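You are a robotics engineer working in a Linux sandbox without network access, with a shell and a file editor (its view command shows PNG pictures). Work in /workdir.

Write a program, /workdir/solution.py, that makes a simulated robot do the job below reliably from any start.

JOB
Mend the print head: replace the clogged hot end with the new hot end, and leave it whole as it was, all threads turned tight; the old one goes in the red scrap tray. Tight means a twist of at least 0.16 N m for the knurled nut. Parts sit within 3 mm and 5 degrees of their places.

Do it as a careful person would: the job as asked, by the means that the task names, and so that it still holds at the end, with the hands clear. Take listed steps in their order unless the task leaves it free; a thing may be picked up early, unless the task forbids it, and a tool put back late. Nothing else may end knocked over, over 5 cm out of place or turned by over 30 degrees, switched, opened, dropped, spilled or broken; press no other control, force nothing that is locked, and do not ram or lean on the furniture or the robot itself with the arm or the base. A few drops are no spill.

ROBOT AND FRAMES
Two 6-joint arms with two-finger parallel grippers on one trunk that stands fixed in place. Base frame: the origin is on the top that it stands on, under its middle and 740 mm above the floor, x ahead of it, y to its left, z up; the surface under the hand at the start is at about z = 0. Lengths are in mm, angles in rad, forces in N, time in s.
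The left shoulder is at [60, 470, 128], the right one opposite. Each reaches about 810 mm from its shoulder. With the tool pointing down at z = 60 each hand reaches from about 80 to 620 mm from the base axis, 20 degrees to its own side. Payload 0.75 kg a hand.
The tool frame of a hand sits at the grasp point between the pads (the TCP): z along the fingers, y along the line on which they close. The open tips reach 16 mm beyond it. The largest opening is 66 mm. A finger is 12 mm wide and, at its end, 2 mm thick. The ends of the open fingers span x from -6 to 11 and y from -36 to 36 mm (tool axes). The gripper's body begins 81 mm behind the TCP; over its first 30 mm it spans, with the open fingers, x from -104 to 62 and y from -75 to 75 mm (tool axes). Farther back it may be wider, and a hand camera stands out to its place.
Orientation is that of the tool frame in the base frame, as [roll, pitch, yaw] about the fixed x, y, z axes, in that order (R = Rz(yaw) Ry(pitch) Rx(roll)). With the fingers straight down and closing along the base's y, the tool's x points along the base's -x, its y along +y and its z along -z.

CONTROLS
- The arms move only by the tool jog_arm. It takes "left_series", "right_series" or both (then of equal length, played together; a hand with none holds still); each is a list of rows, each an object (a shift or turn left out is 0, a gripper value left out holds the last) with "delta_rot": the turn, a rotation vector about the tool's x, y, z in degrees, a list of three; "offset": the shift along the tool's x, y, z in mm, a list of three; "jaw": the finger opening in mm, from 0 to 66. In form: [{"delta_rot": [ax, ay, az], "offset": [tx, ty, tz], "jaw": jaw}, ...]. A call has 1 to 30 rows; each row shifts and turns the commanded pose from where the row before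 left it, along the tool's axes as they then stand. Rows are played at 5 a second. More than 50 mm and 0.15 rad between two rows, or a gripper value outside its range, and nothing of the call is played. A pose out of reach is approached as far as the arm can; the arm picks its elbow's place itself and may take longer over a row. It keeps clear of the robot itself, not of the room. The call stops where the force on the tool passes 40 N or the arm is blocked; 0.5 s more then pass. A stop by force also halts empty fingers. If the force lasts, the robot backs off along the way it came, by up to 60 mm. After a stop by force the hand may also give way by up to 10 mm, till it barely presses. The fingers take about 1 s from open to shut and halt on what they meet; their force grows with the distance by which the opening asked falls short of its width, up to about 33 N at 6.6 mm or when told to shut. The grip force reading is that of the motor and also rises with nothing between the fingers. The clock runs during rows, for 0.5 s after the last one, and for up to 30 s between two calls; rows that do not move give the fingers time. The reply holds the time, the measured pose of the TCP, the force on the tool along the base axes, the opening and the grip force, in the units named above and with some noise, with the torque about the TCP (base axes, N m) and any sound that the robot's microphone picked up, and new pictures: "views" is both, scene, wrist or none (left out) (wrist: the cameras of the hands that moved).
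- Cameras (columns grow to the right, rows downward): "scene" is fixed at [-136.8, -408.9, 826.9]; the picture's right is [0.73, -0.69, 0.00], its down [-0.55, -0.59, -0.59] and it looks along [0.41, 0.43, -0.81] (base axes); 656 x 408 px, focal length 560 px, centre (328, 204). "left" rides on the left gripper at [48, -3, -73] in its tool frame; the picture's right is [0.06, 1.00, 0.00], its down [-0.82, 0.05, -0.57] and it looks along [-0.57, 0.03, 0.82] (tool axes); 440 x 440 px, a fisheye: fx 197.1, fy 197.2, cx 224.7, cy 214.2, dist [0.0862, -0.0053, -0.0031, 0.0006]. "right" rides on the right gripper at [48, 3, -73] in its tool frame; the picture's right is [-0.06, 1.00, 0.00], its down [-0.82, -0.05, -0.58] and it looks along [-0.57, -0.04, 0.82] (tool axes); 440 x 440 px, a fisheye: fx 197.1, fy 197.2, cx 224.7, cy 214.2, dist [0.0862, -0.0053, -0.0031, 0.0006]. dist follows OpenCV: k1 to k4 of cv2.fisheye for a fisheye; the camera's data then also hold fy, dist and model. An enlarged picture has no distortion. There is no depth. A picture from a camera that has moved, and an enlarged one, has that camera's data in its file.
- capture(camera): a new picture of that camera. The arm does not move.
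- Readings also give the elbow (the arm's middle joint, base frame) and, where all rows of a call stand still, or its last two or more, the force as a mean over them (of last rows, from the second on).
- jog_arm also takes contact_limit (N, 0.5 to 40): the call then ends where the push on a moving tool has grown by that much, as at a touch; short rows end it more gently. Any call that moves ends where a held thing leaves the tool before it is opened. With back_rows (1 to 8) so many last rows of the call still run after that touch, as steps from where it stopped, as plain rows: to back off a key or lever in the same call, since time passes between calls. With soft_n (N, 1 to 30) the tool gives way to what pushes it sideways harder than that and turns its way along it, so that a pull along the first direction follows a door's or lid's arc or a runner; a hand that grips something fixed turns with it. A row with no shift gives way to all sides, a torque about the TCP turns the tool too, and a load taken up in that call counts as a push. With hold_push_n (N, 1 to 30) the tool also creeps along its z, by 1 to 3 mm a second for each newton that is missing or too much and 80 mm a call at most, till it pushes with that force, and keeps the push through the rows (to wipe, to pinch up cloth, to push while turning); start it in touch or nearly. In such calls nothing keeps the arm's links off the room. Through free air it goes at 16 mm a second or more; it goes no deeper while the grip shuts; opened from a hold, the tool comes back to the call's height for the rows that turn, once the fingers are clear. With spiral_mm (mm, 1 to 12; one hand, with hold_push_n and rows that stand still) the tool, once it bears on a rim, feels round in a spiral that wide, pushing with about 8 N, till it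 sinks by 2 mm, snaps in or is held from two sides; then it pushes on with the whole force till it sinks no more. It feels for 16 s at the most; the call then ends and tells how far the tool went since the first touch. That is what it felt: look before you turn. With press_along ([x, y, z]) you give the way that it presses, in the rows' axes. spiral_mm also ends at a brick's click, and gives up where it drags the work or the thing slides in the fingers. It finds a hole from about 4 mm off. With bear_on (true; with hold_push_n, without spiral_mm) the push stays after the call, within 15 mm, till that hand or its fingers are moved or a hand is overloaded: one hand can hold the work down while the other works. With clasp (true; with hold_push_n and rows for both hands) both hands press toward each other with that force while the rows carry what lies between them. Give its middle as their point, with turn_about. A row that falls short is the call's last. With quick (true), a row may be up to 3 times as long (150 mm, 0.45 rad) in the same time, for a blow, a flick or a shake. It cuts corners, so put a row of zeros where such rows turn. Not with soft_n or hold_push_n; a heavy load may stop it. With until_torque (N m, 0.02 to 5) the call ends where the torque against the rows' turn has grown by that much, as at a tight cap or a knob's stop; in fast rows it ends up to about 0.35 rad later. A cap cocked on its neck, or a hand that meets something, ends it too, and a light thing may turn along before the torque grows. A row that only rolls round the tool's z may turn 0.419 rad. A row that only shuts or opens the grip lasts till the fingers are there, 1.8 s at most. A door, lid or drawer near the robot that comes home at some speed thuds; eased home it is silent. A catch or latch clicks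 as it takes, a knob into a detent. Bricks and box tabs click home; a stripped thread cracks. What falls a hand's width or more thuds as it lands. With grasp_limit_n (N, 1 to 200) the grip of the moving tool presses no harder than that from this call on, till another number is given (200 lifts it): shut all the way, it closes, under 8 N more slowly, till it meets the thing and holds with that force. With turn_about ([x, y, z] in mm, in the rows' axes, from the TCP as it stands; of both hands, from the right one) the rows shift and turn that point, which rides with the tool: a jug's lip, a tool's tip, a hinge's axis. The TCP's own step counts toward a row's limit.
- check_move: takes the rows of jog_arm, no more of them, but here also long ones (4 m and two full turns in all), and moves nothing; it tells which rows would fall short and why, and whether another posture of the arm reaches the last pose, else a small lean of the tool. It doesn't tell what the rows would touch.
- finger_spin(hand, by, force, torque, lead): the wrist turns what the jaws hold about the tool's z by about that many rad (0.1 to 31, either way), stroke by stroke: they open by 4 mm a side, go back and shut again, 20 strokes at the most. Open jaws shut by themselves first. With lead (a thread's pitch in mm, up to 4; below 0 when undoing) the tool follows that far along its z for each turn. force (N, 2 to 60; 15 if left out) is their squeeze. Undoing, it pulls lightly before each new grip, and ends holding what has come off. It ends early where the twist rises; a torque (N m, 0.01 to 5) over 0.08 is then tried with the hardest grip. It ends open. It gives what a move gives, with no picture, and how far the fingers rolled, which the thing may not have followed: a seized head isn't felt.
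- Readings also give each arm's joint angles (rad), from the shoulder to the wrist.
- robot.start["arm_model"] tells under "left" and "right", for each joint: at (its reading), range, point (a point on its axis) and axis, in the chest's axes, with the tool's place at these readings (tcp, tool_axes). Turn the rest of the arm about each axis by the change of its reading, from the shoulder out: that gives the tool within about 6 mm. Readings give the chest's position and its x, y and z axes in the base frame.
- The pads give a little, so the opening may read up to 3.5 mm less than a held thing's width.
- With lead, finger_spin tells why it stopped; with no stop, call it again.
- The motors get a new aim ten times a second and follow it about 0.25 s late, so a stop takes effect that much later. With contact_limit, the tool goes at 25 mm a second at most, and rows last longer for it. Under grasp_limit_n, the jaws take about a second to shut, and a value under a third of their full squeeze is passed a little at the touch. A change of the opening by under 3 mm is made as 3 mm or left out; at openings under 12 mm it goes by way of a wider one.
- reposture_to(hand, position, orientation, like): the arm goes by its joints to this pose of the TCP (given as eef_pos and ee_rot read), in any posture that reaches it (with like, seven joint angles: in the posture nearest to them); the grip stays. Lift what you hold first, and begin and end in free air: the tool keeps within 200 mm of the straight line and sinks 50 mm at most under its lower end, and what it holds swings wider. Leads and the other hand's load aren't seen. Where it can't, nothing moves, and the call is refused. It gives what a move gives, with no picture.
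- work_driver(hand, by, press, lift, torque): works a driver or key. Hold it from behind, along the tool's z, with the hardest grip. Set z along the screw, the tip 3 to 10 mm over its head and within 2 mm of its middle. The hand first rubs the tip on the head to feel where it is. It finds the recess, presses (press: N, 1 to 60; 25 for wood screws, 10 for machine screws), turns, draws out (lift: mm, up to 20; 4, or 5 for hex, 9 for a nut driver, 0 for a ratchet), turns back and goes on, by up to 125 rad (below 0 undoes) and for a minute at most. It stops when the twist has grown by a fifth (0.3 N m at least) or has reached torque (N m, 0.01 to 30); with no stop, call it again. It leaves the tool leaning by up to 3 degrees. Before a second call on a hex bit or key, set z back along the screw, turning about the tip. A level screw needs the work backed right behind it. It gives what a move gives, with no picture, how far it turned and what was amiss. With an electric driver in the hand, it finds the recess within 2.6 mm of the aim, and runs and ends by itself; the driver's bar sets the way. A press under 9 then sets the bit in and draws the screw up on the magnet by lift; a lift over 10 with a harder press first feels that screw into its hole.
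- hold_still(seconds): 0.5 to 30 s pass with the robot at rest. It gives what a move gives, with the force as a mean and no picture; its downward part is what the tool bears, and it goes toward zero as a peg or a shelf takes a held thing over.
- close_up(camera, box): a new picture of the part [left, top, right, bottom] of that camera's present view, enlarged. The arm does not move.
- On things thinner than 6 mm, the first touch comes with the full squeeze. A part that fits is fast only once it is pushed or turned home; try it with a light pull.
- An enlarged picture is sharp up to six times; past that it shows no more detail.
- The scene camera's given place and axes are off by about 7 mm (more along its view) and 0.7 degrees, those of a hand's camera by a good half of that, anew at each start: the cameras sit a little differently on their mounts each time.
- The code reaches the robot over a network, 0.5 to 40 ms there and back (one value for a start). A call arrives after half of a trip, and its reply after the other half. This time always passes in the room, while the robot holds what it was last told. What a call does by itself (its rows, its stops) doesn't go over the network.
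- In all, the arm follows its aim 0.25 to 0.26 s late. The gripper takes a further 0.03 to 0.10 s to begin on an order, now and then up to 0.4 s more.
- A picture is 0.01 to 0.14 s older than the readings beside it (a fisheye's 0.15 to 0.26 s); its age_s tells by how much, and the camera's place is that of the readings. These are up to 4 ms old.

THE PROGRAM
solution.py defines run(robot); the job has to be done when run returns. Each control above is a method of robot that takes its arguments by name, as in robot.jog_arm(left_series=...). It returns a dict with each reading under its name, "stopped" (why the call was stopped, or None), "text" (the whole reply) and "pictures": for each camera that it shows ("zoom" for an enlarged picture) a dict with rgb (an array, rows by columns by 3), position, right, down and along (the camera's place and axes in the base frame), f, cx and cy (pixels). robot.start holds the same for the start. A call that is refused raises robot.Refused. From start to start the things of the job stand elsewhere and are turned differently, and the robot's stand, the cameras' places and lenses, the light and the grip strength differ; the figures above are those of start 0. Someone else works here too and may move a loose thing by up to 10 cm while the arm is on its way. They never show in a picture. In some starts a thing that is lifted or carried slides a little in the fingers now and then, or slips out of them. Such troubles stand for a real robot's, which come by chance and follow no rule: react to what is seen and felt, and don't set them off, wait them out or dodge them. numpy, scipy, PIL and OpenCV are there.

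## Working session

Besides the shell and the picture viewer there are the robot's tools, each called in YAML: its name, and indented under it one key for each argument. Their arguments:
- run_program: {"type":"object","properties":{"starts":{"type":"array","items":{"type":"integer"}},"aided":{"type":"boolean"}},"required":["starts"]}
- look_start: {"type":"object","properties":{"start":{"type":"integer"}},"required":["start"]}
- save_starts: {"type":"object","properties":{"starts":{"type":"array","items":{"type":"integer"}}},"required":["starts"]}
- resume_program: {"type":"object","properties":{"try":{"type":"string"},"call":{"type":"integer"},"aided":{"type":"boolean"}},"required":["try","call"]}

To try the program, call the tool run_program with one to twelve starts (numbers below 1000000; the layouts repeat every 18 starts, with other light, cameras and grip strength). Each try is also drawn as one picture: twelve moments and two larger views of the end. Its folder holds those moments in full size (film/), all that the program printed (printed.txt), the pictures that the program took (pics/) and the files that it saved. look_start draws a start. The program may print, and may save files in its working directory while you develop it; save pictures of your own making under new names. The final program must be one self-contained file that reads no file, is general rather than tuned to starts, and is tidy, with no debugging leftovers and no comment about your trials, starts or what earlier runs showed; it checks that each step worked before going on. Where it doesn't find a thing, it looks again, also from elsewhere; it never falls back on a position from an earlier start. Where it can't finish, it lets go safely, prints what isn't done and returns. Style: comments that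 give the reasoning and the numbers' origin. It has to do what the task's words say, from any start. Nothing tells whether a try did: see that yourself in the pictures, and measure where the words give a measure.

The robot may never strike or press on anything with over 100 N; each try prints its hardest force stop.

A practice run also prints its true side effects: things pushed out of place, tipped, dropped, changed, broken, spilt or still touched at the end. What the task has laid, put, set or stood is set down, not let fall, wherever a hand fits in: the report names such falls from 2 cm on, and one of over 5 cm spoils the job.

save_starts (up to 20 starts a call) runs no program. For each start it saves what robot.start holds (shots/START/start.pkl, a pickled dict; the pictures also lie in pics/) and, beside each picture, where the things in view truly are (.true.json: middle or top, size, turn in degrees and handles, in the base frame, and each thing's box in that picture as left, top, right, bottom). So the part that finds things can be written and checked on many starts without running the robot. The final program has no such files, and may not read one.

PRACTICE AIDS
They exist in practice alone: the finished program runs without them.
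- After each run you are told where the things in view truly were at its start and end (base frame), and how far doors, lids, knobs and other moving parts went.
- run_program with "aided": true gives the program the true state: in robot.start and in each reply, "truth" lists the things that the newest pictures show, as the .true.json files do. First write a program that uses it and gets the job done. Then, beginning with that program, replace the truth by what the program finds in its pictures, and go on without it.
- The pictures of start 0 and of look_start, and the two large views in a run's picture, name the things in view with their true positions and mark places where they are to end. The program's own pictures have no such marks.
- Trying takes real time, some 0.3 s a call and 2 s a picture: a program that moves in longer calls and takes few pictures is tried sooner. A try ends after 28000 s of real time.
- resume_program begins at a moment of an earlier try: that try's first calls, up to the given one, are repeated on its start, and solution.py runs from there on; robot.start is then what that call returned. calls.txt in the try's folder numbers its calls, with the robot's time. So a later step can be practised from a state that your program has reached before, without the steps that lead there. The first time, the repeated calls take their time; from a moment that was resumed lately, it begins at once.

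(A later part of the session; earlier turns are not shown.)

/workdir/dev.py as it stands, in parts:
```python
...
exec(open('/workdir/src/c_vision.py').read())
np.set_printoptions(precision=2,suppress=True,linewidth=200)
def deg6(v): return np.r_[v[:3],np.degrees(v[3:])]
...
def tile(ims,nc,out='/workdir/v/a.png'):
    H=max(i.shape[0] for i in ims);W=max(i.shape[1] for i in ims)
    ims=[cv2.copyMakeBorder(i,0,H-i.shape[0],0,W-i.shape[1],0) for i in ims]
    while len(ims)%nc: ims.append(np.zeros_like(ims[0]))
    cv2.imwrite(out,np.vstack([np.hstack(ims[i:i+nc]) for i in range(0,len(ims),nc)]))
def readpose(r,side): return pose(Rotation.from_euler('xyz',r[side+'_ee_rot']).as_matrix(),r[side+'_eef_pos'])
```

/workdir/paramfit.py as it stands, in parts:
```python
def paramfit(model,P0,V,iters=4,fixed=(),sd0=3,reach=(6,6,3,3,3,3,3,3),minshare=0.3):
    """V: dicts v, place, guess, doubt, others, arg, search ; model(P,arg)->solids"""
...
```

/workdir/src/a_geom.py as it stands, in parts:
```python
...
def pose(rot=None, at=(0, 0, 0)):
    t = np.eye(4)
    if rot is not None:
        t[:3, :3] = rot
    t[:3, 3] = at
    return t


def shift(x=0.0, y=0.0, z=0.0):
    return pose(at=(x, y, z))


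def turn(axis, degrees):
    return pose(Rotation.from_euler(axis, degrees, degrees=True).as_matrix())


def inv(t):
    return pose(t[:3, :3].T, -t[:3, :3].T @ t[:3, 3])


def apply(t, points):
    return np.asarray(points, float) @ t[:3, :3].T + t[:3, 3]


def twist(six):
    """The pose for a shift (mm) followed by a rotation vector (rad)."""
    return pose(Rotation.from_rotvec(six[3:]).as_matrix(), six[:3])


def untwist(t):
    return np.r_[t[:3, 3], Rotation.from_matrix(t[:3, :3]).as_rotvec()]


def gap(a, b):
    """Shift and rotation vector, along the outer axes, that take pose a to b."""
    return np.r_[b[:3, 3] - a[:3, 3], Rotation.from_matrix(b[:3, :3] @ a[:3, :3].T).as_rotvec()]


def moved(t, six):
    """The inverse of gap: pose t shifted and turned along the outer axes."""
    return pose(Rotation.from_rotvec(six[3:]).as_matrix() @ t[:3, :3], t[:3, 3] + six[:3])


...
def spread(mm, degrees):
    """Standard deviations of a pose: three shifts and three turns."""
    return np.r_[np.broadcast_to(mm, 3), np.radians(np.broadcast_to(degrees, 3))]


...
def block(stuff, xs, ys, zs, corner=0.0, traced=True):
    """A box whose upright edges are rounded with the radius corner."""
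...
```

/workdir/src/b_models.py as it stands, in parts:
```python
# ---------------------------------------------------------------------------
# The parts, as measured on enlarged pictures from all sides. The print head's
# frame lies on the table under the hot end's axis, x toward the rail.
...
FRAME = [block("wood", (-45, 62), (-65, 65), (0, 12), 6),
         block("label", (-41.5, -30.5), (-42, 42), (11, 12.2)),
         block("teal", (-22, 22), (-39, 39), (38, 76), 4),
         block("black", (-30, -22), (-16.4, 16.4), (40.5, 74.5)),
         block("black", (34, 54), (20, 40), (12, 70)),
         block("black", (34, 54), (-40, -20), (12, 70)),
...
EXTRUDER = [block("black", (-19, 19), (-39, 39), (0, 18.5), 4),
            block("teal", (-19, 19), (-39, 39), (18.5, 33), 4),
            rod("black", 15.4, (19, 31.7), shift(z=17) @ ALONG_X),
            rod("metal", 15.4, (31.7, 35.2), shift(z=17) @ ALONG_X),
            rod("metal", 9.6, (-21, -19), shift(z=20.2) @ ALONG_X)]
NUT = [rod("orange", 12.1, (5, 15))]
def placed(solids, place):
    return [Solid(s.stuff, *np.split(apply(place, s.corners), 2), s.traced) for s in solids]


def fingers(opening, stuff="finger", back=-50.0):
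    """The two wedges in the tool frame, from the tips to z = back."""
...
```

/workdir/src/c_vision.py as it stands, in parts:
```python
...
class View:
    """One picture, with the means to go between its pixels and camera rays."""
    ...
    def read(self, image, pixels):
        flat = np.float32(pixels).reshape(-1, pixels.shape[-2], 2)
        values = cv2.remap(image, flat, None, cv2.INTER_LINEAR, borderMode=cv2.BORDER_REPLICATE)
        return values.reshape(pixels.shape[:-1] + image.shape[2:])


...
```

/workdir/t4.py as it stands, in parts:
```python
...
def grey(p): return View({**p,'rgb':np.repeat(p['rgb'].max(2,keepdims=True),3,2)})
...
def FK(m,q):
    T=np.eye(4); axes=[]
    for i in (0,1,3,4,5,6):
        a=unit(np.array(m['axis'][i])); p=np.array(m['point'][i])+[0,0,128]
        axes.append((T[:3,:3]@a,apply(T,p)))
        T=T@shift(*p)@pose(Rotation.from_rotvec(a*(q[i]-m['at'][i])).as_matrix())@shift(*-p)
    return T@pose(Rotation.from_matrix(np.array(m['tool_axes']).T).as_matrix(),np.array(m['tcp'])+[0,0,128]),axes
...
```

View /workdir/v/a.png

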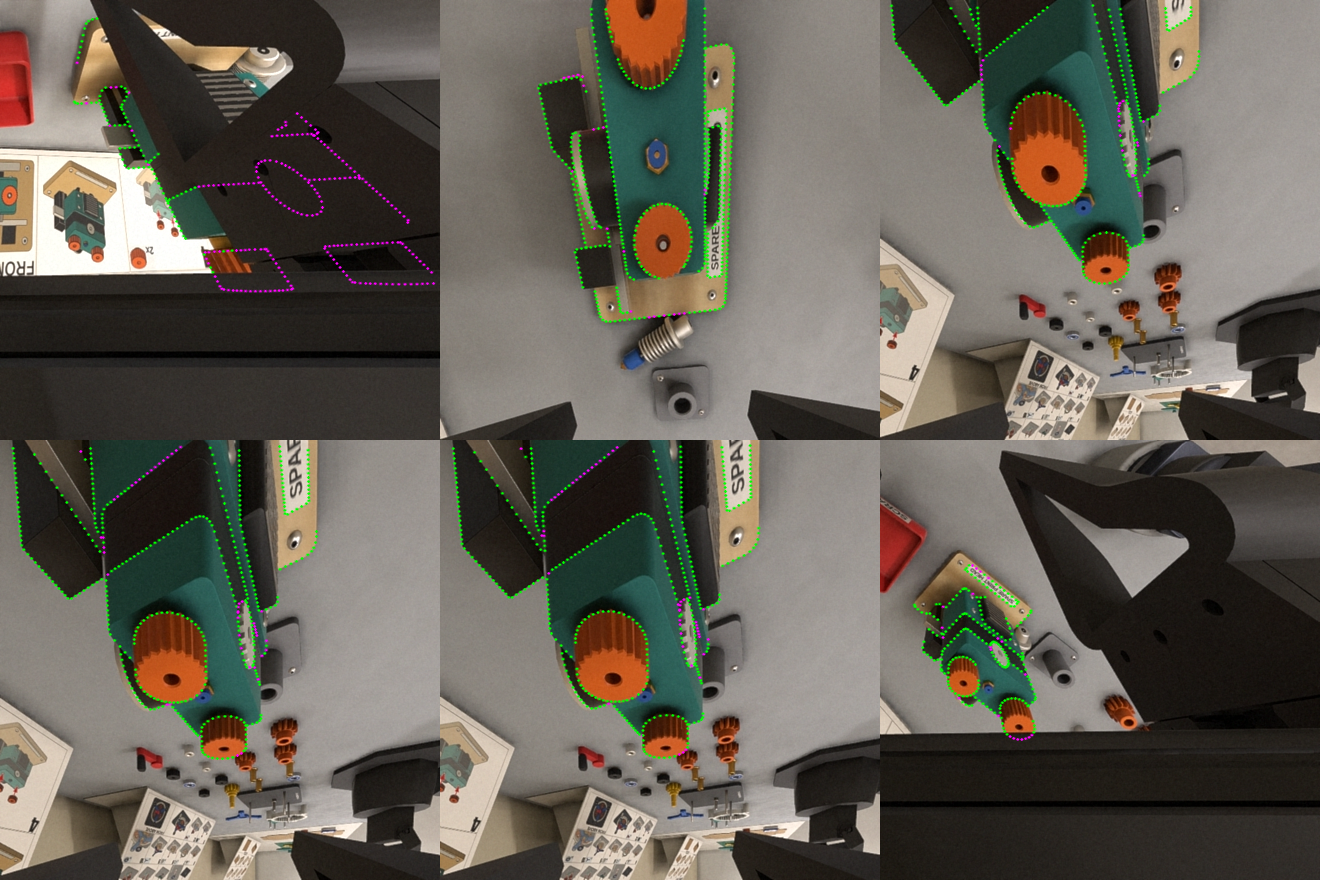

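```bash
cd /workdir; cat > t5.py <<'E'
exec(open('t4.py').read().split('ims=[]')[0])
for s in (1,7):
    T,am,o=pickle.load(open(f'runs/006_start{s}/out.pkl','rb'))
    for k,(r,raw,z) in enumerate(o[1:]):
        if k>=11: print(k,r['right_eef_pos'],r['right_joint angles'],r['right_force'],[l[:230] for l in r['text'].split('\n') if not l.startswith(('left','right','chest','time'))])
data=pickle.load(open('fit3.pkl','rb'))
def jac(m,q):
    T,ax=FK(m,q); return np.array([np.r_[np.cross(a,T[:3,3]-p),a] for a,p in ax]).T,T,ax
for s,(m,D) in data.items():
    A=[];y=[]
    for k,(q,R,Tt,sh,F) in enumerate(D):
        if sh<0.7 or k in(3,6,4,18): continue
        J,T,ax=jac(m,q); W=np.array([1,1,1,200,200,200.])
        # lever arms for gravity
        g=np.array([0,0,-1.]); com=apply(T,[-15,0,-110]); tq=np.array([a@np.cross(com-p,g) for a,p in ax])/400
        B=np.c_[J,np.eye(6)[:,:3],J*tq, np.vstack([np.zeros((3,3)),T[:3,:3]]),np.vstack([T[:3,:3],np.zeros((3,3))])]
        A.append(B*W[:,None]); y.append(gap(R,Tt)*W)
    A=np.vstack(A);y=np.concatenate(y)
    for name,sd in (('offs',np.r_[[.03]*6,[3]*3,[1e-6]*6,[1e-6]*6]),('offs+grav',np.r_[[.03]*6,[3]*3,[.03]*6,[1e-6]*6]),('all',np.r_[[.03]*6,[3]*3,[.03]*6,[.03]*3,[3]*3]),('offs+tool',np.r_[[.03]*6,[3]*3,[1e-6]*6,[.03]*3,[3]*3])):
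        x=np.linalg.solve(A.T@A/.09+np.diag(sd**-2),A.T@y/.09); r=(y-A@x).reshape(-1,6)
        print(s,name,'rms',r.std(0),'off',np.degrees(x[:6]),x[6:9],'g',np.degrees(x[9:15]),np.degrees(x[15:18]),x[18:])
E
python3 t5.py
```

```text
11 [237.5, -79.7, 209.7] [1.138, -0.086, 0.0, 1.819, 0.019, 0.89, -0.047] [4.3, 7.8, 2.8] []
12 [235.1, -77.4, 210.3] [1.136, -0.25, 0.0, 2.238, 0.267, 0.119, -0.293] [3.3, 5.0, 0.6] []
13 [235.3, -77.9, 193.1] [1.145, -0.223, 0.0, 2.285, 0.38, 0.033, -0.398] [0.8, 0.1, 4.4] []
14 [234.7, -78.6, 191.9] [1.145, -0.223, 0.0, 2.288, 0.41, 0.033, -0.428] [2.0, 1.2, 3.2] []
15 [234.8, -78.6, 192.1] [1.145, -0.223, 0.0, 2.29, 0.428, 0.026, -0.44] [1.2, 0.3, 3.3] []
16 [234.7, -79.0, 191.0] [1.145, -0.223, 0.0, 2.29, 0.445, 0.031, -0.468] [1.5, 0.1, 0.5] []
17 [230.2, -79.4, 218.5] [1.166, 0.232, 0.0, 1.299, -0.014, 1.614, 0.424] [-3.7, -7.4, -4.1] []
18 [125.3, -180.6, 163.2] [1.201, 0.12, 0.0, 1.73, 0.225, 1.766, 0.466] [3.6, 8.0, 0.2] []
11 [243.7, -90.7, 194.9] [1.124, -0.093, 0.0, 1.873, -0.012, 0.859, -0.002] [3.8, 7.5, 1.8] []
12 [241.2, -88.6, 196.3] [1.127, -0.253, 0.0, 2.288, -0.03, 0.077, 0.014] [3.5, 5.6, 0.4] []
13 [242.5, -90.8, 164.2] [1.121, -0.195, 0.0, 2.367, -0.052, -0.079, 0.035] [0.6, 0.1, 4.2] []
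14 [225.4, -149.8, 159.9] [1.054, -0.319, 0.0, 2.705, -0.14, -0.546, 0.08] [3.2, 7.0, -1.8] []
15 [242.7, -94.2, 167.8] [1.431, -0.094, 0.0, 2.246, 1.726, -0.71, -1.283] [-0.3, -7.3, -1.1] []
16 [241.0, -88.8, 167.5] [1.155, -0.197, 0.0, 2.351, 0.833, -0.079, -0.812] [2.0, 8.1, -0.5] []
17 [240.5, -90.1, 165.3] [1.147, -0.197, 0.0, 2.353, 0.808, -0.059, -0.798] [1.2, 5.3, -2.0] []
18 [239.2, -105.2, 93.4] [1.121, -0.07, 0.0, 2.384, 1.58, -0.012, -1.578] [0.0, -0.4, 1.3] ['stops so far: 1, the hardest at 47 N', 'stopped in row 5 (right hand): the force on the tool passed its limit at 47 N (the readings are from after the stop); the commanded pose is now the measured one']
1 offs rms [0.76 0.62 0.42 0.86 0.49 0.5 ] off [ 1.3  -0.05 -0.2  -2.91 -0.71  2.03] [-0.74  1.54 -2.19] g [ 0. -0.  0.  0.  0. -0.] [-0.  0.  0.] [ 0. -0.  0.]
1 offs+grav rms [0.78 0.43 0.35 0.66 0.48 0.51] off [ 1.36  1.32  0.05 -2.94 -1.01  2.09] [-1.36 -0.64 -0.14] g [ 0.   -0.83 -0.62  1.73  0.47 -0.01] [-0.  0.  0.] [-0. -0. -0.]
1 all rms [0.72 0.37 0.38 0.33 0.24 0.32] off [ 1.23  1.74 -0.64 -3.07 -1.03  1.01] [-3.19 -0.74 -0.26] g [ 0.   -1.03  0.05 -2.06 -1.48 -0.01] [-0.32  0.22  1.01] [ 0.24 -0.18 -0.58]
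1 offs+tool rms [0.78 0.69 0.44 0.35 0.32 0.31] off [ 1.17 -0.14 -0.   -3.01 -0.93  0.98] [-1.96  2.23 -1.3 ] g [ 0. -0.  0. -0.  0. -0.] [-0.26  0.17  0.98] [ 0.26 -0.1   0.66]
7 offs rms [0.46 0.33 0.22 0.55 0.29 0.64] off [ 0.36 -0.02  0.2  -0.62 -1.06 -1.07] [-0.84  0.3   1.02] g [ 0. -0.  0. -0.  0.  0.] [-0.  0. -0.] [-0.  0.  0.]
7 offs+grav rms [0.51 0.24 0.21 0.44 0.32 0.62] off [ 0.39  0.68 -0.19 -0.63 -1.09 -1.05] [-1.32 -1.03  1.62] g [ 0.   -0.4   0.17 -0.23 -0.24  0.05] [-0.  0. -0.] [-0.  0.  0.]
7 all rms [0.41 0.18 0.19 0.17 0.35 0.59] off [ 0.25  0.58 -0.07 -0.66 -1.15 -0.57] [-2.19 -0.36  2.2 ] g [ 0.   -0.39  0.19 -0.19 -0.03  0.  ] [-0.18  0.02 -0.57] [-0.01  0.08  0.65]
7 offs+tool rms [0.39 0.23 0.19 0.36 0.35 0.6 ] off [ 0.25 -0.13  0.35 -0.66 -1.12 -0.57] [-1.49  0.95  1.59] g [ 0. -0.  0. -0.  0.  0.] [-0.17  0.04 -0.57] [0.09 0.18 0.71]
```

```bash
cd /workdir
cat > src/d_kin.py <<'E'

# ---------------------------------------------------------------------------
# The arm's kinematics. Joints are counted waist, shoulder, elbow, forearm
# roll, wrist pitch, tool roll, in radians; the left arm reads its three
# turning joints with the opposite sign.
# ---------------------------------------------------------------------------

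DOWN = turn("y", 180)
X, Y, Z = np.eye(3)


def hinge(axis, angle):
    i, j = (axis + 1) % 3, (axis + 2) % 3
    t = np.eye(4)
    t[i, i] = t[j, j] = np.cos(angle)
    t[j, i] = np.sin(angle)
    t[i, j] = -t[j, i]
    return t


class Chain:
    """Six joints with a wrist whose three axes meet, sized from the arm model."""

    AXES = (2, 1, 1, 0, 1, 0)
    READ = [0, 1, 3, 4, 5, 6]

    def __init__(self, start, side):
        model = start["arm_model"][side]
        points = np.array(model["point"]) + start["chest position"]
        self.sign = np.array([-1, 1, 1, -1, 1, -1]) if side == "left" else np.ones(6)
        self.limits = np.array(model["range"])[self.READ]
        self.shoulder = points[1]
        upper = points[3] - points[1]
        self.upper, self.fore = np.linalg.norm(upper), np.linalg.norm(points[5] - points[3])
        self.hand = np.linalg.norm(np.array(model["tcp"]) - model["point"][5])
        self.lean = np.arccos(upper[2] / self.upper) * np.sign(upper @ (points[5] - points[3]) * [1, 1, 0] if False else upper[:2] @ (points[5] - points[1])[:2]) - model["at"][1]
        self.links = [shift(*self.shoulder), np.eye(4),
                      shift(self.upper * np.sin(self.lean), 0, self.upper * np.cos(self.lean)) @ turn("y", -90),
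                      np.eye(4), shift(self.fore), np.eye(4), shift(self.hand) @ turn("y", 90)]

    def frames(self, q):
        """The frame behind each joint, and last the tool's."""
        t, out = np.eye(4), []
        for link, axis, angle in zip(self.links, self.AXES, q):
            t = t @ link @ hinge(axis, angle)
            out.append(t)
        return out + [t @ self.links[6]]

    def tool(self, q):
        return self.frames(q)[6]

    def jacobian(self, q):
        frames = self.frames(q)
        axes = np.array([f[:3, a] for f, a in zip(frames, self.AXES)])
        levers = frames[6][:3, 3] - np.array([f[:3, 3] for f in frames[:6]])
        return np.hstack([np.cross(axes, levers), axes]).T

    def postures(self, tool, margin=0.0):
        """The joint angles, elbow up, that give this tool pose: none, one or two."""
        wrist = apply(tool, (0, 0, -self.hand)) - self.shoulder
        span = np.linalg.norm(wrist)
        if not 100 < span < self.upper + self.fore - 1 - 100 * margin:
            return []
        at_shoulder = np.arccos((self.upper ** 2 + span ** 2 - self.fore ** 2) / (2 * self.upper * span))
        at_wrist = np.arccos((self.fore ** 2 + span ** 2 - self.upper ** 2) / (2 * self.fore * span))
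        slope = np.arccos(wrist[2] / span)
        shoulder = slope - at_shoulder - self.lean
        arm = [np.arctan2(wrist[1], wrist[0]), shoulder, slope + at_wrist - shoulder]
        r = (inv(self.frames(arm + [0, 0, 0])[5]) @ tool @ turn("y", -90))[:3, :3]
        found = [np.array(arm + [np.arctan2(s * r[1, 0], -s * r[2, 0]), s * np.arccos(np.clip(r[0, 0], -1, 1)),
                                 np.arctan2(s * r[0, 1], s * r[0, 2])]) for s in (1, -1)]
        return [q for q in found if np.all((q > self.limits[:, 0] + margin) & (q < self.limits[:, 1] - margin))]

    def nearest(self, tool, near, margin=0.0):
        return min(self.postures(tool, margin), key=lambda q: np.abs(q - near).sum(), default=None)

E
sed -i 's/np.sign(upper @ (points\[5\] - points\[3\]) \* \[1, 1, 0\] if False else upper\[:2\] @ (points\[5\] - points\[1\])\[:2\])/np.sign(upper[:2] @ (points[5] - points[1])[:2])/' src/d_kin.py
sed -i "s#^np.set_printoptions#exec(open('/workdir/src/d_kin.py').read())\nnp.set_printoptions#" dev.py
cat > t6.py <<'E'
exec(open('dev.py').read())
for s in (0,4,9,15):
  d=pickle.load(open(f'shots/{s}/start.pkl','rb'))
  for side in('left','right'):
    c=Chain(d,side); q=np.array(d[side+'_joint angles'])[c.READ]*c.sign; R=readpose(d,side)
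    print(c.shoulder,round(c.upper,1),round(c.fore,1),round(c.hand,1),round(np.degrees(c.lean),2),deg6(gap(c.tool(q),R)),1000*(c.nearest(R,q)-q))
E
python3 t6.py
cat > exp.py <<'E'
import pickle
def run(robot):
    side='right'; c=Chain(robot.start,side); log=[]
    def rd(r): return pose(Rotation.from_euler('xyz',r[side+'_ee_rot']).as_matrix(),r[side+'_eef_pos'])
    robot.reposture_to(hand='left',position=[250,400,300],orientation=[np.pi,0,np.pi])
    for name,T in (('down',shift(200,-60,200)@turn('z',30)@DOWN),('flat',shift(220,-60,230)@turn('z',90)@turn('y',-80)@DOWN)):
        qs=c.postures(T); q0=min(qs,key=lambda q:abs(q[3]))
        like=np.insert(q0*c.sign,2,0).tolist()
        r=robot.reposture_to(hand=side,position=T[:3,3].tolist(),orientation=Rotation.from_matrix(T[:3,:3]).as_euler('xyz').tolist(),like=like)
        print(r['text'],q0)
        cmd=T
        def step(qlist,tag,**kw):
            nonlocal cmd
            rows=[]
            for q in qlist:
                n=c.tool(q); d=untwist(inv(cmd)@n); rows.append(dict(offset=d[:3].tolist(),delta_rot=np.degrees(d[3:]).tolist())); cmd=n
            r=robot.jog_arm(right_series=rows,**kw)
            log.append((name,tag,qlist[-1],c.nearest(rd(r),q0),r['right_force'],r['time']))
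        step([q0],'hold')
        for amp in (0.002,0.006):
            for k in list(range(1,13))+list(range(11,-13,-1))+list(range(-11,1)) if amp<.003 else list(range(1,5))+list(range(3,-5,-1))+list(range(-3,1)):
                step([q0+amp*k*np.array([1,1,-1,1,1,1])],amp)
        for rep in range(3):
          for sg in (1,-1):
            v=np.array([1,1,-1,1,1,1])*sg
            step([q0+v*.03]*2+[q0+v*a for a in(.02,.01,0)],'appr')
            step([q0],'hold')
        for rep in range(2):
            v=np.array([1,1,-1,1,1,1])
            step([q0+v*a for a in 0.02*(-0.85)**np.arange(16)*(1-2*rep)]+[q0],'dither')
    pickle.dump(log,open('out.pkl','wb'))
E
cat src/a_geom.py src/d_kin.py exp.py > solution.py
```

```text
[ 59.9 469.9 128.3] 305.9 300.0 199.8 11.23 [-0.11  0.04 -0.35 -0.01  0.02  0.02] [ 0.01 -1.88  4.62 -0.45 -2.68 -0.48]
[  59.9 -470.1  128.3] 305.9 300.0 199.7 11.22 [ 0.44  0.12 -0.31 -0.01 -0.03 -0.04] [-0.21  1.08 -0.24 -0.52 -1.12  0.33]
[ 60.1 469.9 128. ] 305.9 300.0 199.7 11.23 [ 0.15  0.12  0.12 -0.02 -0.02  0.03] [ 0.74  0.34 -0.7  -0.31 -0.04  0.06]
[  60.1 -470.1  128. ] 305.9 299.9 199.7 11.23 [ 0.13 -0.06 -0.07 -0.03 -0.01 -0.13] [-0.15  0.24 -0.   -0.45 -0.1   2.06]
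[ 59.9 470.2 128. ] 305.9 300.0 199.7 11.23 [ 0.11  0.12 -0.09  0.04 -0.02  0.1 ] [-0.06  0.02  0.27  0.72 -0.71 -1.69]
[  59.9 -469.8  128. ] 305.9 300.0 199.8 11.22 [ 0.51 -0.26 -0.17 -0.03  0.01 -0.02] [-1.36  1.24 -0.53 -0.46 -0.41 -1.12]
[ 59.9 470.1 128. ] 305.9 300.0 199.8 11.23 [ 0.33  0.36 -0.07  0.06 -0.04  0.05] [ 0.57 -0.34  0.79  1.09  0.11 -0.  ]
[  59.9 -469.9  128. ] 305.9 300.0 199.7 11.23 [ 0.08  0.11 -0.03  0.01 -0.05  0.  ] [ 0.38 -0.1   0.21 -0.6  -0.88  0.17]
```

run_program:
  starts: [2]

```text
start 2: the program ran to its end; ended at 142 s after 161 calls; force stops 0; side effects: none; picture: runs/007_start2/film.png
truly, at the start (base frame, mm): new hot end middle [117.0, 96.0, 12.0], turned -8.0 degrees; extruder middle [248.0, -40.0, 94.0], turned -90.0 degrees; knurled nut middle [241.0, -12.0, 116.0], turned -90.0 degrees; knurled nut middle [241.0, -68.0, 116.0], turned -90.0 degrees; scrap top [256.0, -215.0, 4.0], turned -87.0 degrees; red scrap tray middle [256.0, -215.0, 16.0], turned -87.0 degrees; spacer middle [303.0, 218.0, 6.0], turned -99.0 degrees; planet gear middle [234.0, 221.0, 11.0], turned -72.0 degrees; spacer middle [372.0, 217.0, 6.0], turned -101.0 degrees; print head leaflet middle [501.0, -161.0, 133.0], turned -102.0 degrees; crank middle [438.0, 209.0, 16.0], turned -82.0 degrees; planet gear middle [302.0, 286.0, 11.0], turned -77.0 degrees; planet gear middle [239.0, 287.0, 11.0], turned -115.0 degrees; spacer middle [371.0, 284.0, 6.0], turned -92.0 degrees; thumb nut middle [437.0, 280.0, 8.0], turned -90.0 degrees; brass bush middle [303.0, 350.0, 11.0], turned -109.0 degrees
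truly, at the end (base frame, mm): new hot end middle [117.0, 96.0, 12.0], turned -8.0 degrees; extruder middle [248.0, -40.0, 94.0], turned -90.0 degrees; knurled nut middle [241.0, -12.0, 116.0], turned -90.0 degrees; knurled nut middle [241.0, -68.0, 116.0], turned -90.0 degrees; scrap top [256.0, -215.0, 4.0], turned -87.0 degrees; red scrap tray middle [256.0, -215.0, 16.0], turned -87.0 degrees; brass bush middle [237.0, 350.0, 11.0], turned -109.0 degrees; brass bush middle [304.0, 411.0, 11.0], turned -76.0 degrees; large bearing middle [235.0, 415.0, 4.0], turned -97.0 degrees; brass bush middle [303.0, 350.0, 11.0], turned -109.0 degrees; sun gear middle [365.0, 415.0, 24.0], turned -72.0 degrees; planet gear middle [239.0, 287.0, 11.0], turned -115.0 degrees; print head leaflet middle [501.0, -161.0, 133.0], turned -102.0 degrees; planet gear middle [302.0, 286.0, 11.0], turned -77.0 degrees; thumb nut middle [366.0, 350.0, 8.0], turned -90.0 degrees; gearbox base middle [299.0, 540.0, 32.0], turned -90.0 degrees
time: 2.8
left_eef_pos: [251.3, 398.8, 297.1]
left_ee_rot: [3.136, -0.012, 3.138]
left_force: [3.4, -2.7, 4.3]
left_wrist_torque: [0.04, 0.09, -0.03]
left_gripper_width: 66.0
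left_grip_force: 0.0
left_joint angles: [0.356, -0.475, 0.0, 1.794, 0.0, 1.836, 0.353]
left_elbow: [-19.1, 499.2, 422.0]
right_eef_pos: [198.4, -63.8, 192.4]
right_ee_rot: [-3.123, -0.023, -2.623]
right_force: [-3.6, -8.7, -3.2]
right_wrist_torque: [-0.08, 0.05, -0.09]
right_gripper_width: 66.0
right_grip_force: 0.0
right_joint angles: [1.241, 0.264, 0.0, 1.342, 0.002, 1.567, 0.723]
right_elbow: [103.9, -341.9, 401.8]
chest position: [0.1, 0.0, 127.9]
chest axes: [[1.0, 0.0, 0.0], [0.0, 1.0, 0.0], [0.0, 0.0, 1.0]] [1.24196508e+00 2.54656607e-01 1.32774123e+00 6.55434934e-17
 1.55919482e+00 7.18366306e-01]
time: 74.2
left_eef_pos: [250.4, 400.2, 296.3]
left_ee_rot: [3.138, -0.01, -3.14]
left_force: [-0.4, -0.8, 0.0]
left_wrist_torque: [0.0, 0.0, -0.02]
left_gripper_width: 66.0
left_grip_force: 0.2
left_joint angles: [0.353, -0.48, 0.0, 1.799, 0.0, 1.834, 0.353]
left_elbow: [-20.0, 499.0, 422.1]
right_eef_pos: [219.3, -57.8, 219.8]
right_ee_rot: [3.079, 1.375, -1.632]
right_force: [3.1, 6.1, -1.4]
right_wrist_torque: [-0.05, -0.03, -0.11]
right_gripper_width: 66.0
right_grip_force: 0.0
right_joint angles: [0.934, -0.115, 0.0, 2.306, -1.101, -0.719, 0.845]
right_elbow: [74.8, -449.9, 433.0]
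chest position: [0.1, 0.0, 127.9]
chest axes: [[1.0, 0.0, 0.0], [0.0, 1.0, 0.0], [0.0, 0.0, 1.0]] [ 0.92753525 -0.13588798  2.30318111 -1.10222833 -0.72355673  0.84734403]
```

```bash
cd /workdir; cat > plot.py <<'E'
import cv2,numpy as np
def plot(series,W=430,H=220,title=''):
    im=np.full((H,W,3),255,np.uint8); allv=np.concatenate([np.asarray(s,float) for s in series]); lo,hi=allv.min(),allv.max()+1e-9
    cols=[(0,0,255),(255,0,0),(0,160,0),(0,0,0),(200,0,200),(0,160,200)]
    y0=int(H-10-(0-lo)/(hi-lo)*(H-30)); cv2.line(im,(0,y0),(W,y0),(200,200,200))
    for s,c in zip(series,cols):
        p=np.c_[np.linspace(5,W-5,len(s)),H-10-(np.asarray(s,float)-lo)/(hi-lo)*(H-30)].astype(np.int32); cv2.polylines(im,[p],False,c,1,cv2.LINE_AA)
    cv2.putText(im,'%s [%.1f,%.1f]'%(title,lo,hi),(3,12),0,.42,(0,0,0)); return im
E
cat > t7.py <<'E'
exec(open('dev.py').read()); from plot import plot
log=pickle.load(open('runs/007_start2/out.pkl','rb')); ims=[]
for name in('down','flat'):
    L=[l for l in log if l[0]==name]; q0=L[0][2]
    C=np.array([l[2]-q0 for l in L])*1000; Q=np.array([l[3]-q0 for l in L])*1000
    for j in range(6): ims.append(plot([C[:,j],Q[:,j]],title=f'{name} j{j}'))
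    for l,q in zip(L,Q):
        if l[1] in('appr','dither','hold'): print(name,l[1],q.round(1))
tile(ims,3)
E
python3 t7.py
```

```text
down hold [-0.2 10.3 13.   1.3  6.2  4.6]
down appr [ 5.8 33.4 -1.4  0.3  2.4  5.5]
down hold [ 5.8 33.4 -1.4  0.3  2.4  5.5]
down appr [-2.7  5.3 15.9 -7.6  1.4 -0.6]
down hold [-3.6  5.6 15.  -2.8  2.9 -1.6]
down appr [ 5.9 30.6 -1.2  1.1  4.4  7.6]
down hold [ 5.7 29.7  0.1  1.2  2.6  7.4]
down appr [-1.6  6.4 16.6 -5.6  0.4 -1.6]
down hold [-1.3  6.6 16.3 -5.6  0.5 -1.3]
down appr [ 6.  28.1  0.8 -0.9  4.1  8.7]
down hold [ 5.7 27.9  1.1 -0.9  4.   8.4]
down appr [-0.4 10.6  7.9 -3.   7.9 -2.5]
down hold [ 0.  11.   8.6 -0.8  6.3 -2.1]
down dither [-0.4 18.2  3.7 -1.1 -1.   0.5]
down dither [ 0.2 18.3  8.4  1.   4.3 -2.1]
flat hold [ 6.1 20.9  2.5  1.6  4.5 -2.3]
flat appr [ 4.  20.4 -1.4 -8.3  4.7 13.7]
flat hold [  2.3  21.4  -1.7 -11.1   0.3  14.3]
flat appr [ -2.4   4.1  21.3  -0.4   2.5 -11.8]
flat hold [ -2.5   4.3  20.7  -0.9   2.7 -11.2]
flat appr [ 5.9 15.8  5.6  1.4  6.4  0.6]
flat hold [ 3.4 16.2  5.2 -2.   4.   2. ]
flat appr [ -5.7   2.9  25.5   6.6  -0.4 -17.3]
flat hold [ -7.    3.9  22.3  -0.   -1.2 -11.4]
flat appr [ 3.1 23.9  0.7 -2.2 -0.2  3. ]
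flat hold [ 3.8 23.3  1.7 -0.1  0.9  1.1]
flat appr [-6.8  4.7 17.8 -7.4 -0.5 -8.8]
flat hold [ -4.1   4.9  18.    0.8   2.1 -12.9]
flat dither [ 2.3 13.3  9.6 -3.3  9.   0.5]
flat dither [ 6.5  7.3 14.7 -5.5  5.8 -2. ]
```

View /workdir/v/a.png

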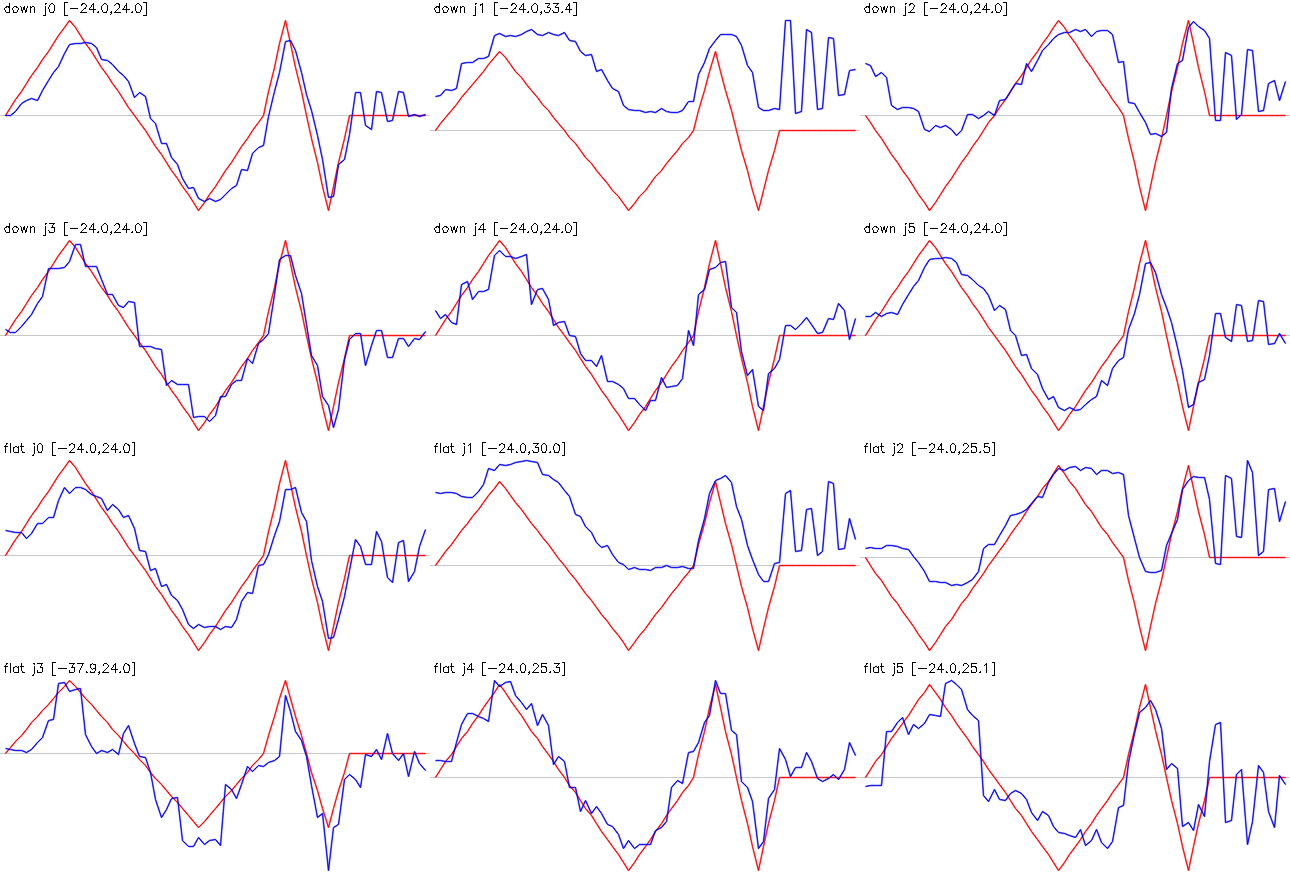

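```bash
cd /workdir
cat > src/e_arm.py <<'E'

# ---------------------------------------------------------------------------
# One arm with its camera. Its readings are some millimetres and degrees off,
# so every picture of the print head (which is screwed down) teaches a filter
# where the tool truly is. All poses handed to an arm are true ones.
# ---------------------------------------------------------------------------


class Trouble(Exception):
    """A step did not work and trying again is no use."""


class Bumped(Trouble):
    """A move through what should be free air was stopped."""


class Arm:
    # Half the band in which friction holds each joint still, and how far
    # gravity pulls it off its aim (rad), from slow sweeps of the joints.
    FRICTION = np.array([4, 9, 8, 1.5, 1.5, 4]) * 1e-3
    SAG = np.array([0, 14, 8, 0, 3, 0]) * 1e-3
    # The filter's state: six joint offsets (rad), six joint bendings under the
    # hand's weight, the arm's base (shift, turn), the camera's turn on its
    # mount, and a rest (shift, turn) that holds only near the present posture.
    DOUBT = np.r_[np.radians([2, 1.5, 1.5, 2, 2, 2]), np.radians([0.01, 0.6, 0.6, 1, 1, 0.01]),
                  spread((8, 8, 2), (0.2, 0.2, 1)), np.radians([0.5] * 3), spread(0.8, 0.2)]

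    def __init__(self, robot, side):
        self.robot, self.side = robot, side
        self.chain = Chain(robot.start, side)
        self.state, self.cover = np.zeros(len(self.DOUBT)), np.diag(self.DOUBT ** 2)
        self.sag, self.way, self.travel = self.SAG.copy(), np.zeros(6), 0.0
        self.q = None
        self.note(robot.start)
        self.aim = self.reading
        self.mount = inv(self.reading) @ View(robot.start["pictures"][side]).told

    def note(self, reply):
        """Takes in the readings. The pose is read more finely than the joints."""
        self.reply = reply
        self.reading = pose(Rotation.from_euler("xyz", reply[self.side + "_ee_rot"]).as_matrix(),
                            reply[self.side + "_eef_pos"])
        q = np.array(reply[self.side + "_joint angles"])[Chain.READ] * self.chain.sign
        slopes = self.chain.jacobian(q) * np.array([1, 1, 1, 300, 300, 300])[:, None]
        miss = gap(self.chain.tool(q), self.reading) * [1, 1, 1, 300, 300, 300]
        q = q + np.linalg.solve(slopes.T @ slopes + 300 ** 2 * 0.1 * np.eye(6), slopes.T @ miss)
        if self.q is not None:
            self.travel += np.abs(q - self.q)[:5].max()
        self.q = q
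        self.opening = reply[self.side + "_gripper_width"]
        self.force = np.array(reply[self.side + "_force"])
        return reply

    def true_at(self, q, state=None):
        state = self.state if state is None else state
        weight_at = apply(self.chain.tool(q), (-15, 0, -110))
        lever = [f[:3, a] @ np.cross(weight_at - f[:3, 3], -Z) / 400
                 for f, a in zip(self.chain.frames(q), Chain.AXES)]
        tool = self.chain.tool(q + state[:6] + state[6:12] * lever)
        return moved(twist(state[12:18]) @ tool, state[21:27])

    @property
    def tool(self):
        return self.true_at(self.q)

    def camera_at(self, state):
        return self.true_at(self.q, state) @ self.mount @ twist(np.r_[0, 0, 0, state[18:21]])

    @property
    def camera(self):
        return self.camera_at(self.state)

    @property
    def eye(self):
        """The camera's pose in the tool frame."""
        return inv(self.tool) @ self.camera

    def joints_for(self, target, near):
        """The readings at which the tool truly stands at target."""
        q, asked = near, target
        for _ in range(3):
            asked = moved(asked, gap(self.true_at(q), target)) if q is not near else moved(
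                target, gap(self.true_at(q), self.chain.tool(q)))
            q = self.chain.nearest(asked, q)
            if q is None:
                raise Trouble("a pose is out of the %s arm's reach" % self.side)
        return q

    def expect(self, place):
        """Where a thing at place should show in the camera, how that depends
        on the filter's state, and how sure it is (in the thing's axes)."""
        fade = np.exp(-self.travel / 0.3)
        keep = np.r_[np.ones(21), np.full(6, fade)]
        self.state, self.travel = self.state * keep, 0.0
        self.cover = self.cover * np.outer(keep, keep) + np.diag((1 - keep ** 2) * self.DOUBT ** 2)
        seen = inv(self.camera) @ place
        slopes = np.stack([untwist(inv(seen) @ inv(self.camera_at(self.state + 1e-4 * e)) @ place) / 1e-4
                           for e in np.eye(len(self.state))], 1)
        return seen, slopes, np.sqrt(np.diag(slopes @ self.cover @ slopes.T))

    def learn(self, place, found):
        """A Kalman step from the fit of a thing that is known to be at place."""
        noise = np.linalg.inv(found.known + 1e-6 * np.eye(6)) + np.diag(spread(0.05, 0.05) ** 2)
        seen, slopes, _ = self.expect(place)
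        # The play in the gears may have shifted since the last picture.
        self.cover[21:, 21:] += np.diag(spread(0.3, 0.05) ** 2)
        gain = self.cover @ slopes.T @ np.linalg.inv(slopes @ self.cover @ slopes.T + noise)
        before = self.state
        for _ in range(3):
            miss = untwist(inv(inv(self.camera) @ place) @ found.place)
            self.state = before + gain @ (miss + slopes @ (self.state - before))
        self.cover -= gain @ slopes @ self.cover

    # -- pictures

    def picture(self):
        return View(self.robot.capture(camera=self.side)["pictures"][self.side])

    def close_up(self, points, margin=8):
        """An enlarged picture around points that are given in the camera's
        frame. It has no distortion, so it is kept within 55 degrees (200 pixels)
        of the lens's axis, where things are not drawn out too much."""
        whole = View(self.robot.start["pictures"][self.side])
        pixels = whole.pixels(points)
        low = np.clip(pixels.min(0) - margin, whole.centre - 190, whole.centre + 110)
        high = np.clip(pixels.max(0) + margin, low + 70, whole.centre + 190)
        box = [float(v) for v in (*low, *high)]
        return View(self.robot.close_up(camera=self.side, box=box)["pictures"]["zoom"])

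    def in_the_way(self):
        """The hand as a body that hides things from its own camera."""
        return fingers(self.opening) + PALM, inv(self.eye)

    def calibrate(self):
        """Finds the camera's place on its mount from the outline of the finger
        tips, which are darker than anything behind them."""
        picture = self.robot.close_up(camera=self.side, box=[125, 110, 325, 310])["pictures"]["zoom"]
        view = View({**picture, "rgb": np.repeat(picture["rgb"].max(2, keepdims=True), 3, 2)})
        tips = fingers(self.opening, "black", -14)
        found = max((fit(view, tips, shift(z=depth) @ inv(self.mount), spread(4, 0.4), search=48)
                     for depth in (-8, -4, 0, 4, 8)), key=lambda f: f.share)
        if found.share > 0.8:
            self.mount = inv(found.place)
        return found.share > 0.8

    # -- moves

    def play(self, aims, jaw=None, rest=0, **options):
        """Sends aims (poses as the arm reads them) as rows of jog_arm."""
        for first in range(0, len(aims) + rest, 30):
            rows = []
            for aim in (list(aims) + [aims[-1]] * rest)[first:first + 30]:
                step = untwist(inv(self.aim) @ aim)
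                rows.append({"offset": step[:3].tolist(), "delta_rot": np.degrees(step[3:]).tolist()})
                self.aim = aim
            if jaw is not None:
                rows[0]["jaw"] = float(np.clip(jaw, 0, 66))
            reply = self.note(self.robot.jog_arm(**{self.side + "_series": rows}, **options))
            if reply["stopped"]:
                self.forget_aim()
                break
        return reply

    def forget_aim(self):
        """After a stop the robot aims at where the tool is read."""
        self.aim, self.way = self.reading, np.zeros(6)

    def go(self, target, speed=120, jaw=None, rest=0, **options):
        """A straight move at speed mm/s. Each joint is aimed ahead by its
        friction and against its sag, so that the tool keeps to the line."""
        start, q, way, aims = self.tool, self.q, self.way.copy(), []
        whole = gap(start, target)
        count = int(max(1, np.ceil(np.linalg.norm(whole[:3]) * 5 / speed), np.ceil(np.linalg.norm(whole[3:]) / 0.11)))
        for k in range(1, count + 1):
            before, q = q, self.joints_for(moved(start, whole * k / count), q)
            way = np.where(np.abs(q - before) > 0.0007, np.sign(q - before), way)
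            aims.append(self.chain.tool(q + way * self.FRICTION - self.sag))
        begun, self.way = self.q, way
        reply = self.play(aims, jaw, rest, **options)
        if reply["stopped"] and "contact_limit" not in options:
            raise Bumped(reply["stopped"])
        if not reply["stopped"]:
            self.sag += np.clip(self.q - q, -0.006, 0.006) * np.where(np.abs(q - begun) > 0.004, 0.7, 0)
        return reply

    def settle(self, target, point=(0, 0, 0), across=0.5, along=1.0, tries=10):
        """Nudges the joints until a point that rides with the tool is within
        across and along (mm, level and upright) of where target puts it."""
        for attempt in range(tries + 1):
            miss = apply(target, point) - apply(self.tool, point)
            tilt = np.degrees(np.linalg.norm(gap(self.tool, target)[3:]))
            done = np.hypot(*miss[:2]) < across and abs(miss[2]) < along and tilt < 1.0
            if done or attempt == tries:
                return done
            # The wrist has little friction, so the last millimetre or two are
            # left to it: half a degree of tilt does no harm.
            whole = self.joints_for(target, self.q) - self.q
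            slopes = self.chain.jacobian(self.q)
            slopes[:3] += np.cross(slopes[3:].T, target[:3, :3] @ np.array(point, float)).T
            weight = np.r_[1 / across, 1 / across, 1 / along, [1 / np.radians(0.7)] * 3]
            stiff = np.where(np.sign(whole) == self.way, 60, 30000 * self.FRICTION)
            heavy = slopes * weight[:, None]
            step = np.linalg.solve(heavy.T @ heavy + np.diag(stiff ** 2.0), heavy.T @ heavy @ whole)
            way = np.where(np.abs(step) > 0.0008, np.sign(step), self.way)
            aim = self.chain.nearest(self.aim, self.q) + step + 0.7 * (way - self.way) * self.FRICTION
            self.way = way
            if self.play([self.chain.tool(aim)])["stopped"]:
                raise Bumped(self.reply["stopped"])

    def jaws(self, opening, **options):
        self.play([self.aim], opening, rest=2, **options)
        return self.opening

    def swing(self, target, q):
        """A move by the joints to the posture q, for big turns in free air."""
        q = self.joints_for(target, q)
        aim = self.chain.tool(q - self.sag)
        self.note(self.robot.reposture_to(
            hand=self.side, position=aim[:3, 3].tolist(),
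            orientation=Rotation.from_matrix(aim[:3, :3]).as_euler("xyz").tolist(),
            like=np.insert(q * self.chain.sign, 2, 0).tolist()))
        self.aim, self.way = aim, np.zeros(6)
        if self.reply["stopped"]:
            self.forget_aim()
            raise Bumped(self.reply["stopped"])

E
cat >> src/b_models.py <<'E'

# What else of the hand its own camera sees: the finger roots and the rail.
PALM = [block("finger", (-40, 14), (-90, 90), (-110, -50))]

E
cat > mk.sh <<'E'
#!/bin/bash
cd /workdir; cat src/[a-e]_*.py devlib.py "$@" > solution.py; python3 -m py_compile solution.py; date
E
chmod +x mk.sh
cat > devlib.py <<'E'
import pickle
np.set_printoptions(precision=2,suppress=True,linewidth=200)
_LOG=[]
def log(*a):
    with open('log.txt','a') as f: print(*a,file=f)
def deg6(v): return np.r_[v[:3],np.degrees(v[3:])]
def extra(r): return [l[:300] for l in r['text'].split('\n') if not l.startswith(('left_','right_','chest','time'))]
def truth(r,*names): return [(t['name'],t.get('centre'),t.get('yaw'),t.get('tilt')) for t in r.get('truth',[]) if t['name'] in names]
E
cat > exp.py <<'E'
def look(a,H,solids,search=0):
    seen,_,sd=a.expect(H)
    v=a.close_up(apply(seen,np.vstack([s.corners for s in solids])))
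    f=fit(v,solids,seen,2*sd+spread(1,.3),[a.in_the_way()],search=search)
    before=a.tool
    if f.share>.5: a.learn(H,f)
    log('look %.2f %d'%(f.share,f.count),deg6(gap(before,a.tool)))
    return f
def run(robot):
    a=Arm(robot,'right'); l=Arm(robot,'left')
    T={t['name']:t for t in robot.start['truth']}
    H=shift(*(np.array(T['extruder']['centre'])*[1,1,0]+[-7,0,0]))
    HEAD=FRAME+placed(EXTRUDER,shift(z=76))+placed(NUT,shift(0,28,109))+placed(NUT,shift(0,-28,109))
    l.go(shift(250,400,300)@DOWN,speed=200)
    a.go(H@shift(-20,-28,220)@DOWN,speed=200,rest=2)
    log('cal',a.calibrate(),a.mount[:3,3])
    look(a,H,HEAD,45)
    yaw=turn('z',70)
    for z in (160,140,129):
        tg=H@shift(0,-28,z)@yaw@DOWN
        a.go(tg,speed=60,jaw=40,rest=1); t0=a.reply['time']; log('go',deg6(gap(tg,a.tool)))
        look(a,H,HEAD)
        log('settle',a.settle(tg,(0,0,10)),a.reply['time']-t0,deg6(gap(tg,a.tool)))
    for k in range(3):
        r=a.note(robot.finger_spin(hand='right',by=-12.5,lead=-1.0,force=20)); a.forget_aim()
        log(r['time'],extra(r),deg6(gap(tg,a.tool)),a.opening,a.force)
        r=robot.capture(camera='right'); log(truth(r,'knurled nut'))
        robot.close_up(camera='right',box=[145,120,305,280])
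        if 'off' in a.reply['text']: break
E
./mk.sh exp.py
```

```text
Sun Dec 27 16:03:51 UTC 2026
```

run_program:
  starts: [2]
  aided: true

```text
start 2: the program ran to its end; ended at 188 s after 35 calls; force stops 0; side effects: none; picture: runs/008_start2/film.png
truly, at the start (base frame, mm): new hot end middle [117.0, 96.0, 12.0], turned -8.0 degrees; extruder middle [248.0, -40.0, 94.0], turned -90.0 degrees; knurled nut middle [241.0, -12.0, 116.0], turned -90.0 degrees; knurled nut middle [241.0, -68.0, 116.0], turned -90.0 degrees; scrap top [256.0, -215.0, 4.0], turned -87.0 degrees; red scrap tray middle [256.0, -215.0, 16.0], turned -87.0 degrees; spacer middle [303.0, 218.0, 6.0], turned -99.0 degrees; planet gear middle [234.0, 221.0, 11.0], turned -72.0 degrees; spacer middle [372.0, 217.0, 6.0], turned -101.0 degrees; print head leaflet middle [501.0, -161.0, 133.0], turned -102.0 degrees; crank middle [438.0, 209.0, 16.0], turned -82.0 degrees; planet gear middle [302.0, 286.0, 11.0], turned -77.0 degrees; planet gear middle [239.0, 287.0, 11.0], turned -115.0 degrees; spacer middle [371.0, 284.0, 6.0], turned -92.0 degrees; thumb nut middle [437.0, 280.0, 8.0], turned -90.0 degrees; brass bush middle [303.0, 350.0, 11.0], turned -109.0 degrees
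truly, at the end (base frame, mm): new hot end middle [117.0, 96.0, 12.0], turned -8.0 degrees; extruder middle [248.0, -40.0, 94.0], turned -90.0 degrees; knurled nut middle [241.0, -12.0, 116.0], turned -90.0 degrees; knurled nut middle [241.0, -68.0, 117.0], turned 77.0 degrees; scrap top [256.0, -215.0, 4.0], turned -87.0 degrees; red scrap tray middle [256.0, -215.0, 16.0], turned -87.0 degrees; print head leaflet middle [501.0, -161.0, 133.0], turned -102.0 degrees; brass bush middle [237.0, 350.0, 11.0], turned -109.0 degrees; large bearing middle [235.0, 415.0, 4.0], turned -97.0 degrees; brass bush middle [304.0, 411.0, 11.0], turned -76.0 degrees; planet gear middle [234.0, 221.0, 11.0], turned -72.0 degrees; brass bush middle [303.0, 350.0, 11.0], turned -109.0 degrees; spacer middle [303.0, 218.0, 6.0], turned -99.0 degrees; sun gear middle [365.0, 415.0, 24.0], turned -72.0 degrees; planet gear middle [239.0, 287.0, 11.0], turned -115.0 degrees; planet gear middle [302.0, 286.0, 11.0], turned -77.0 degrees
```

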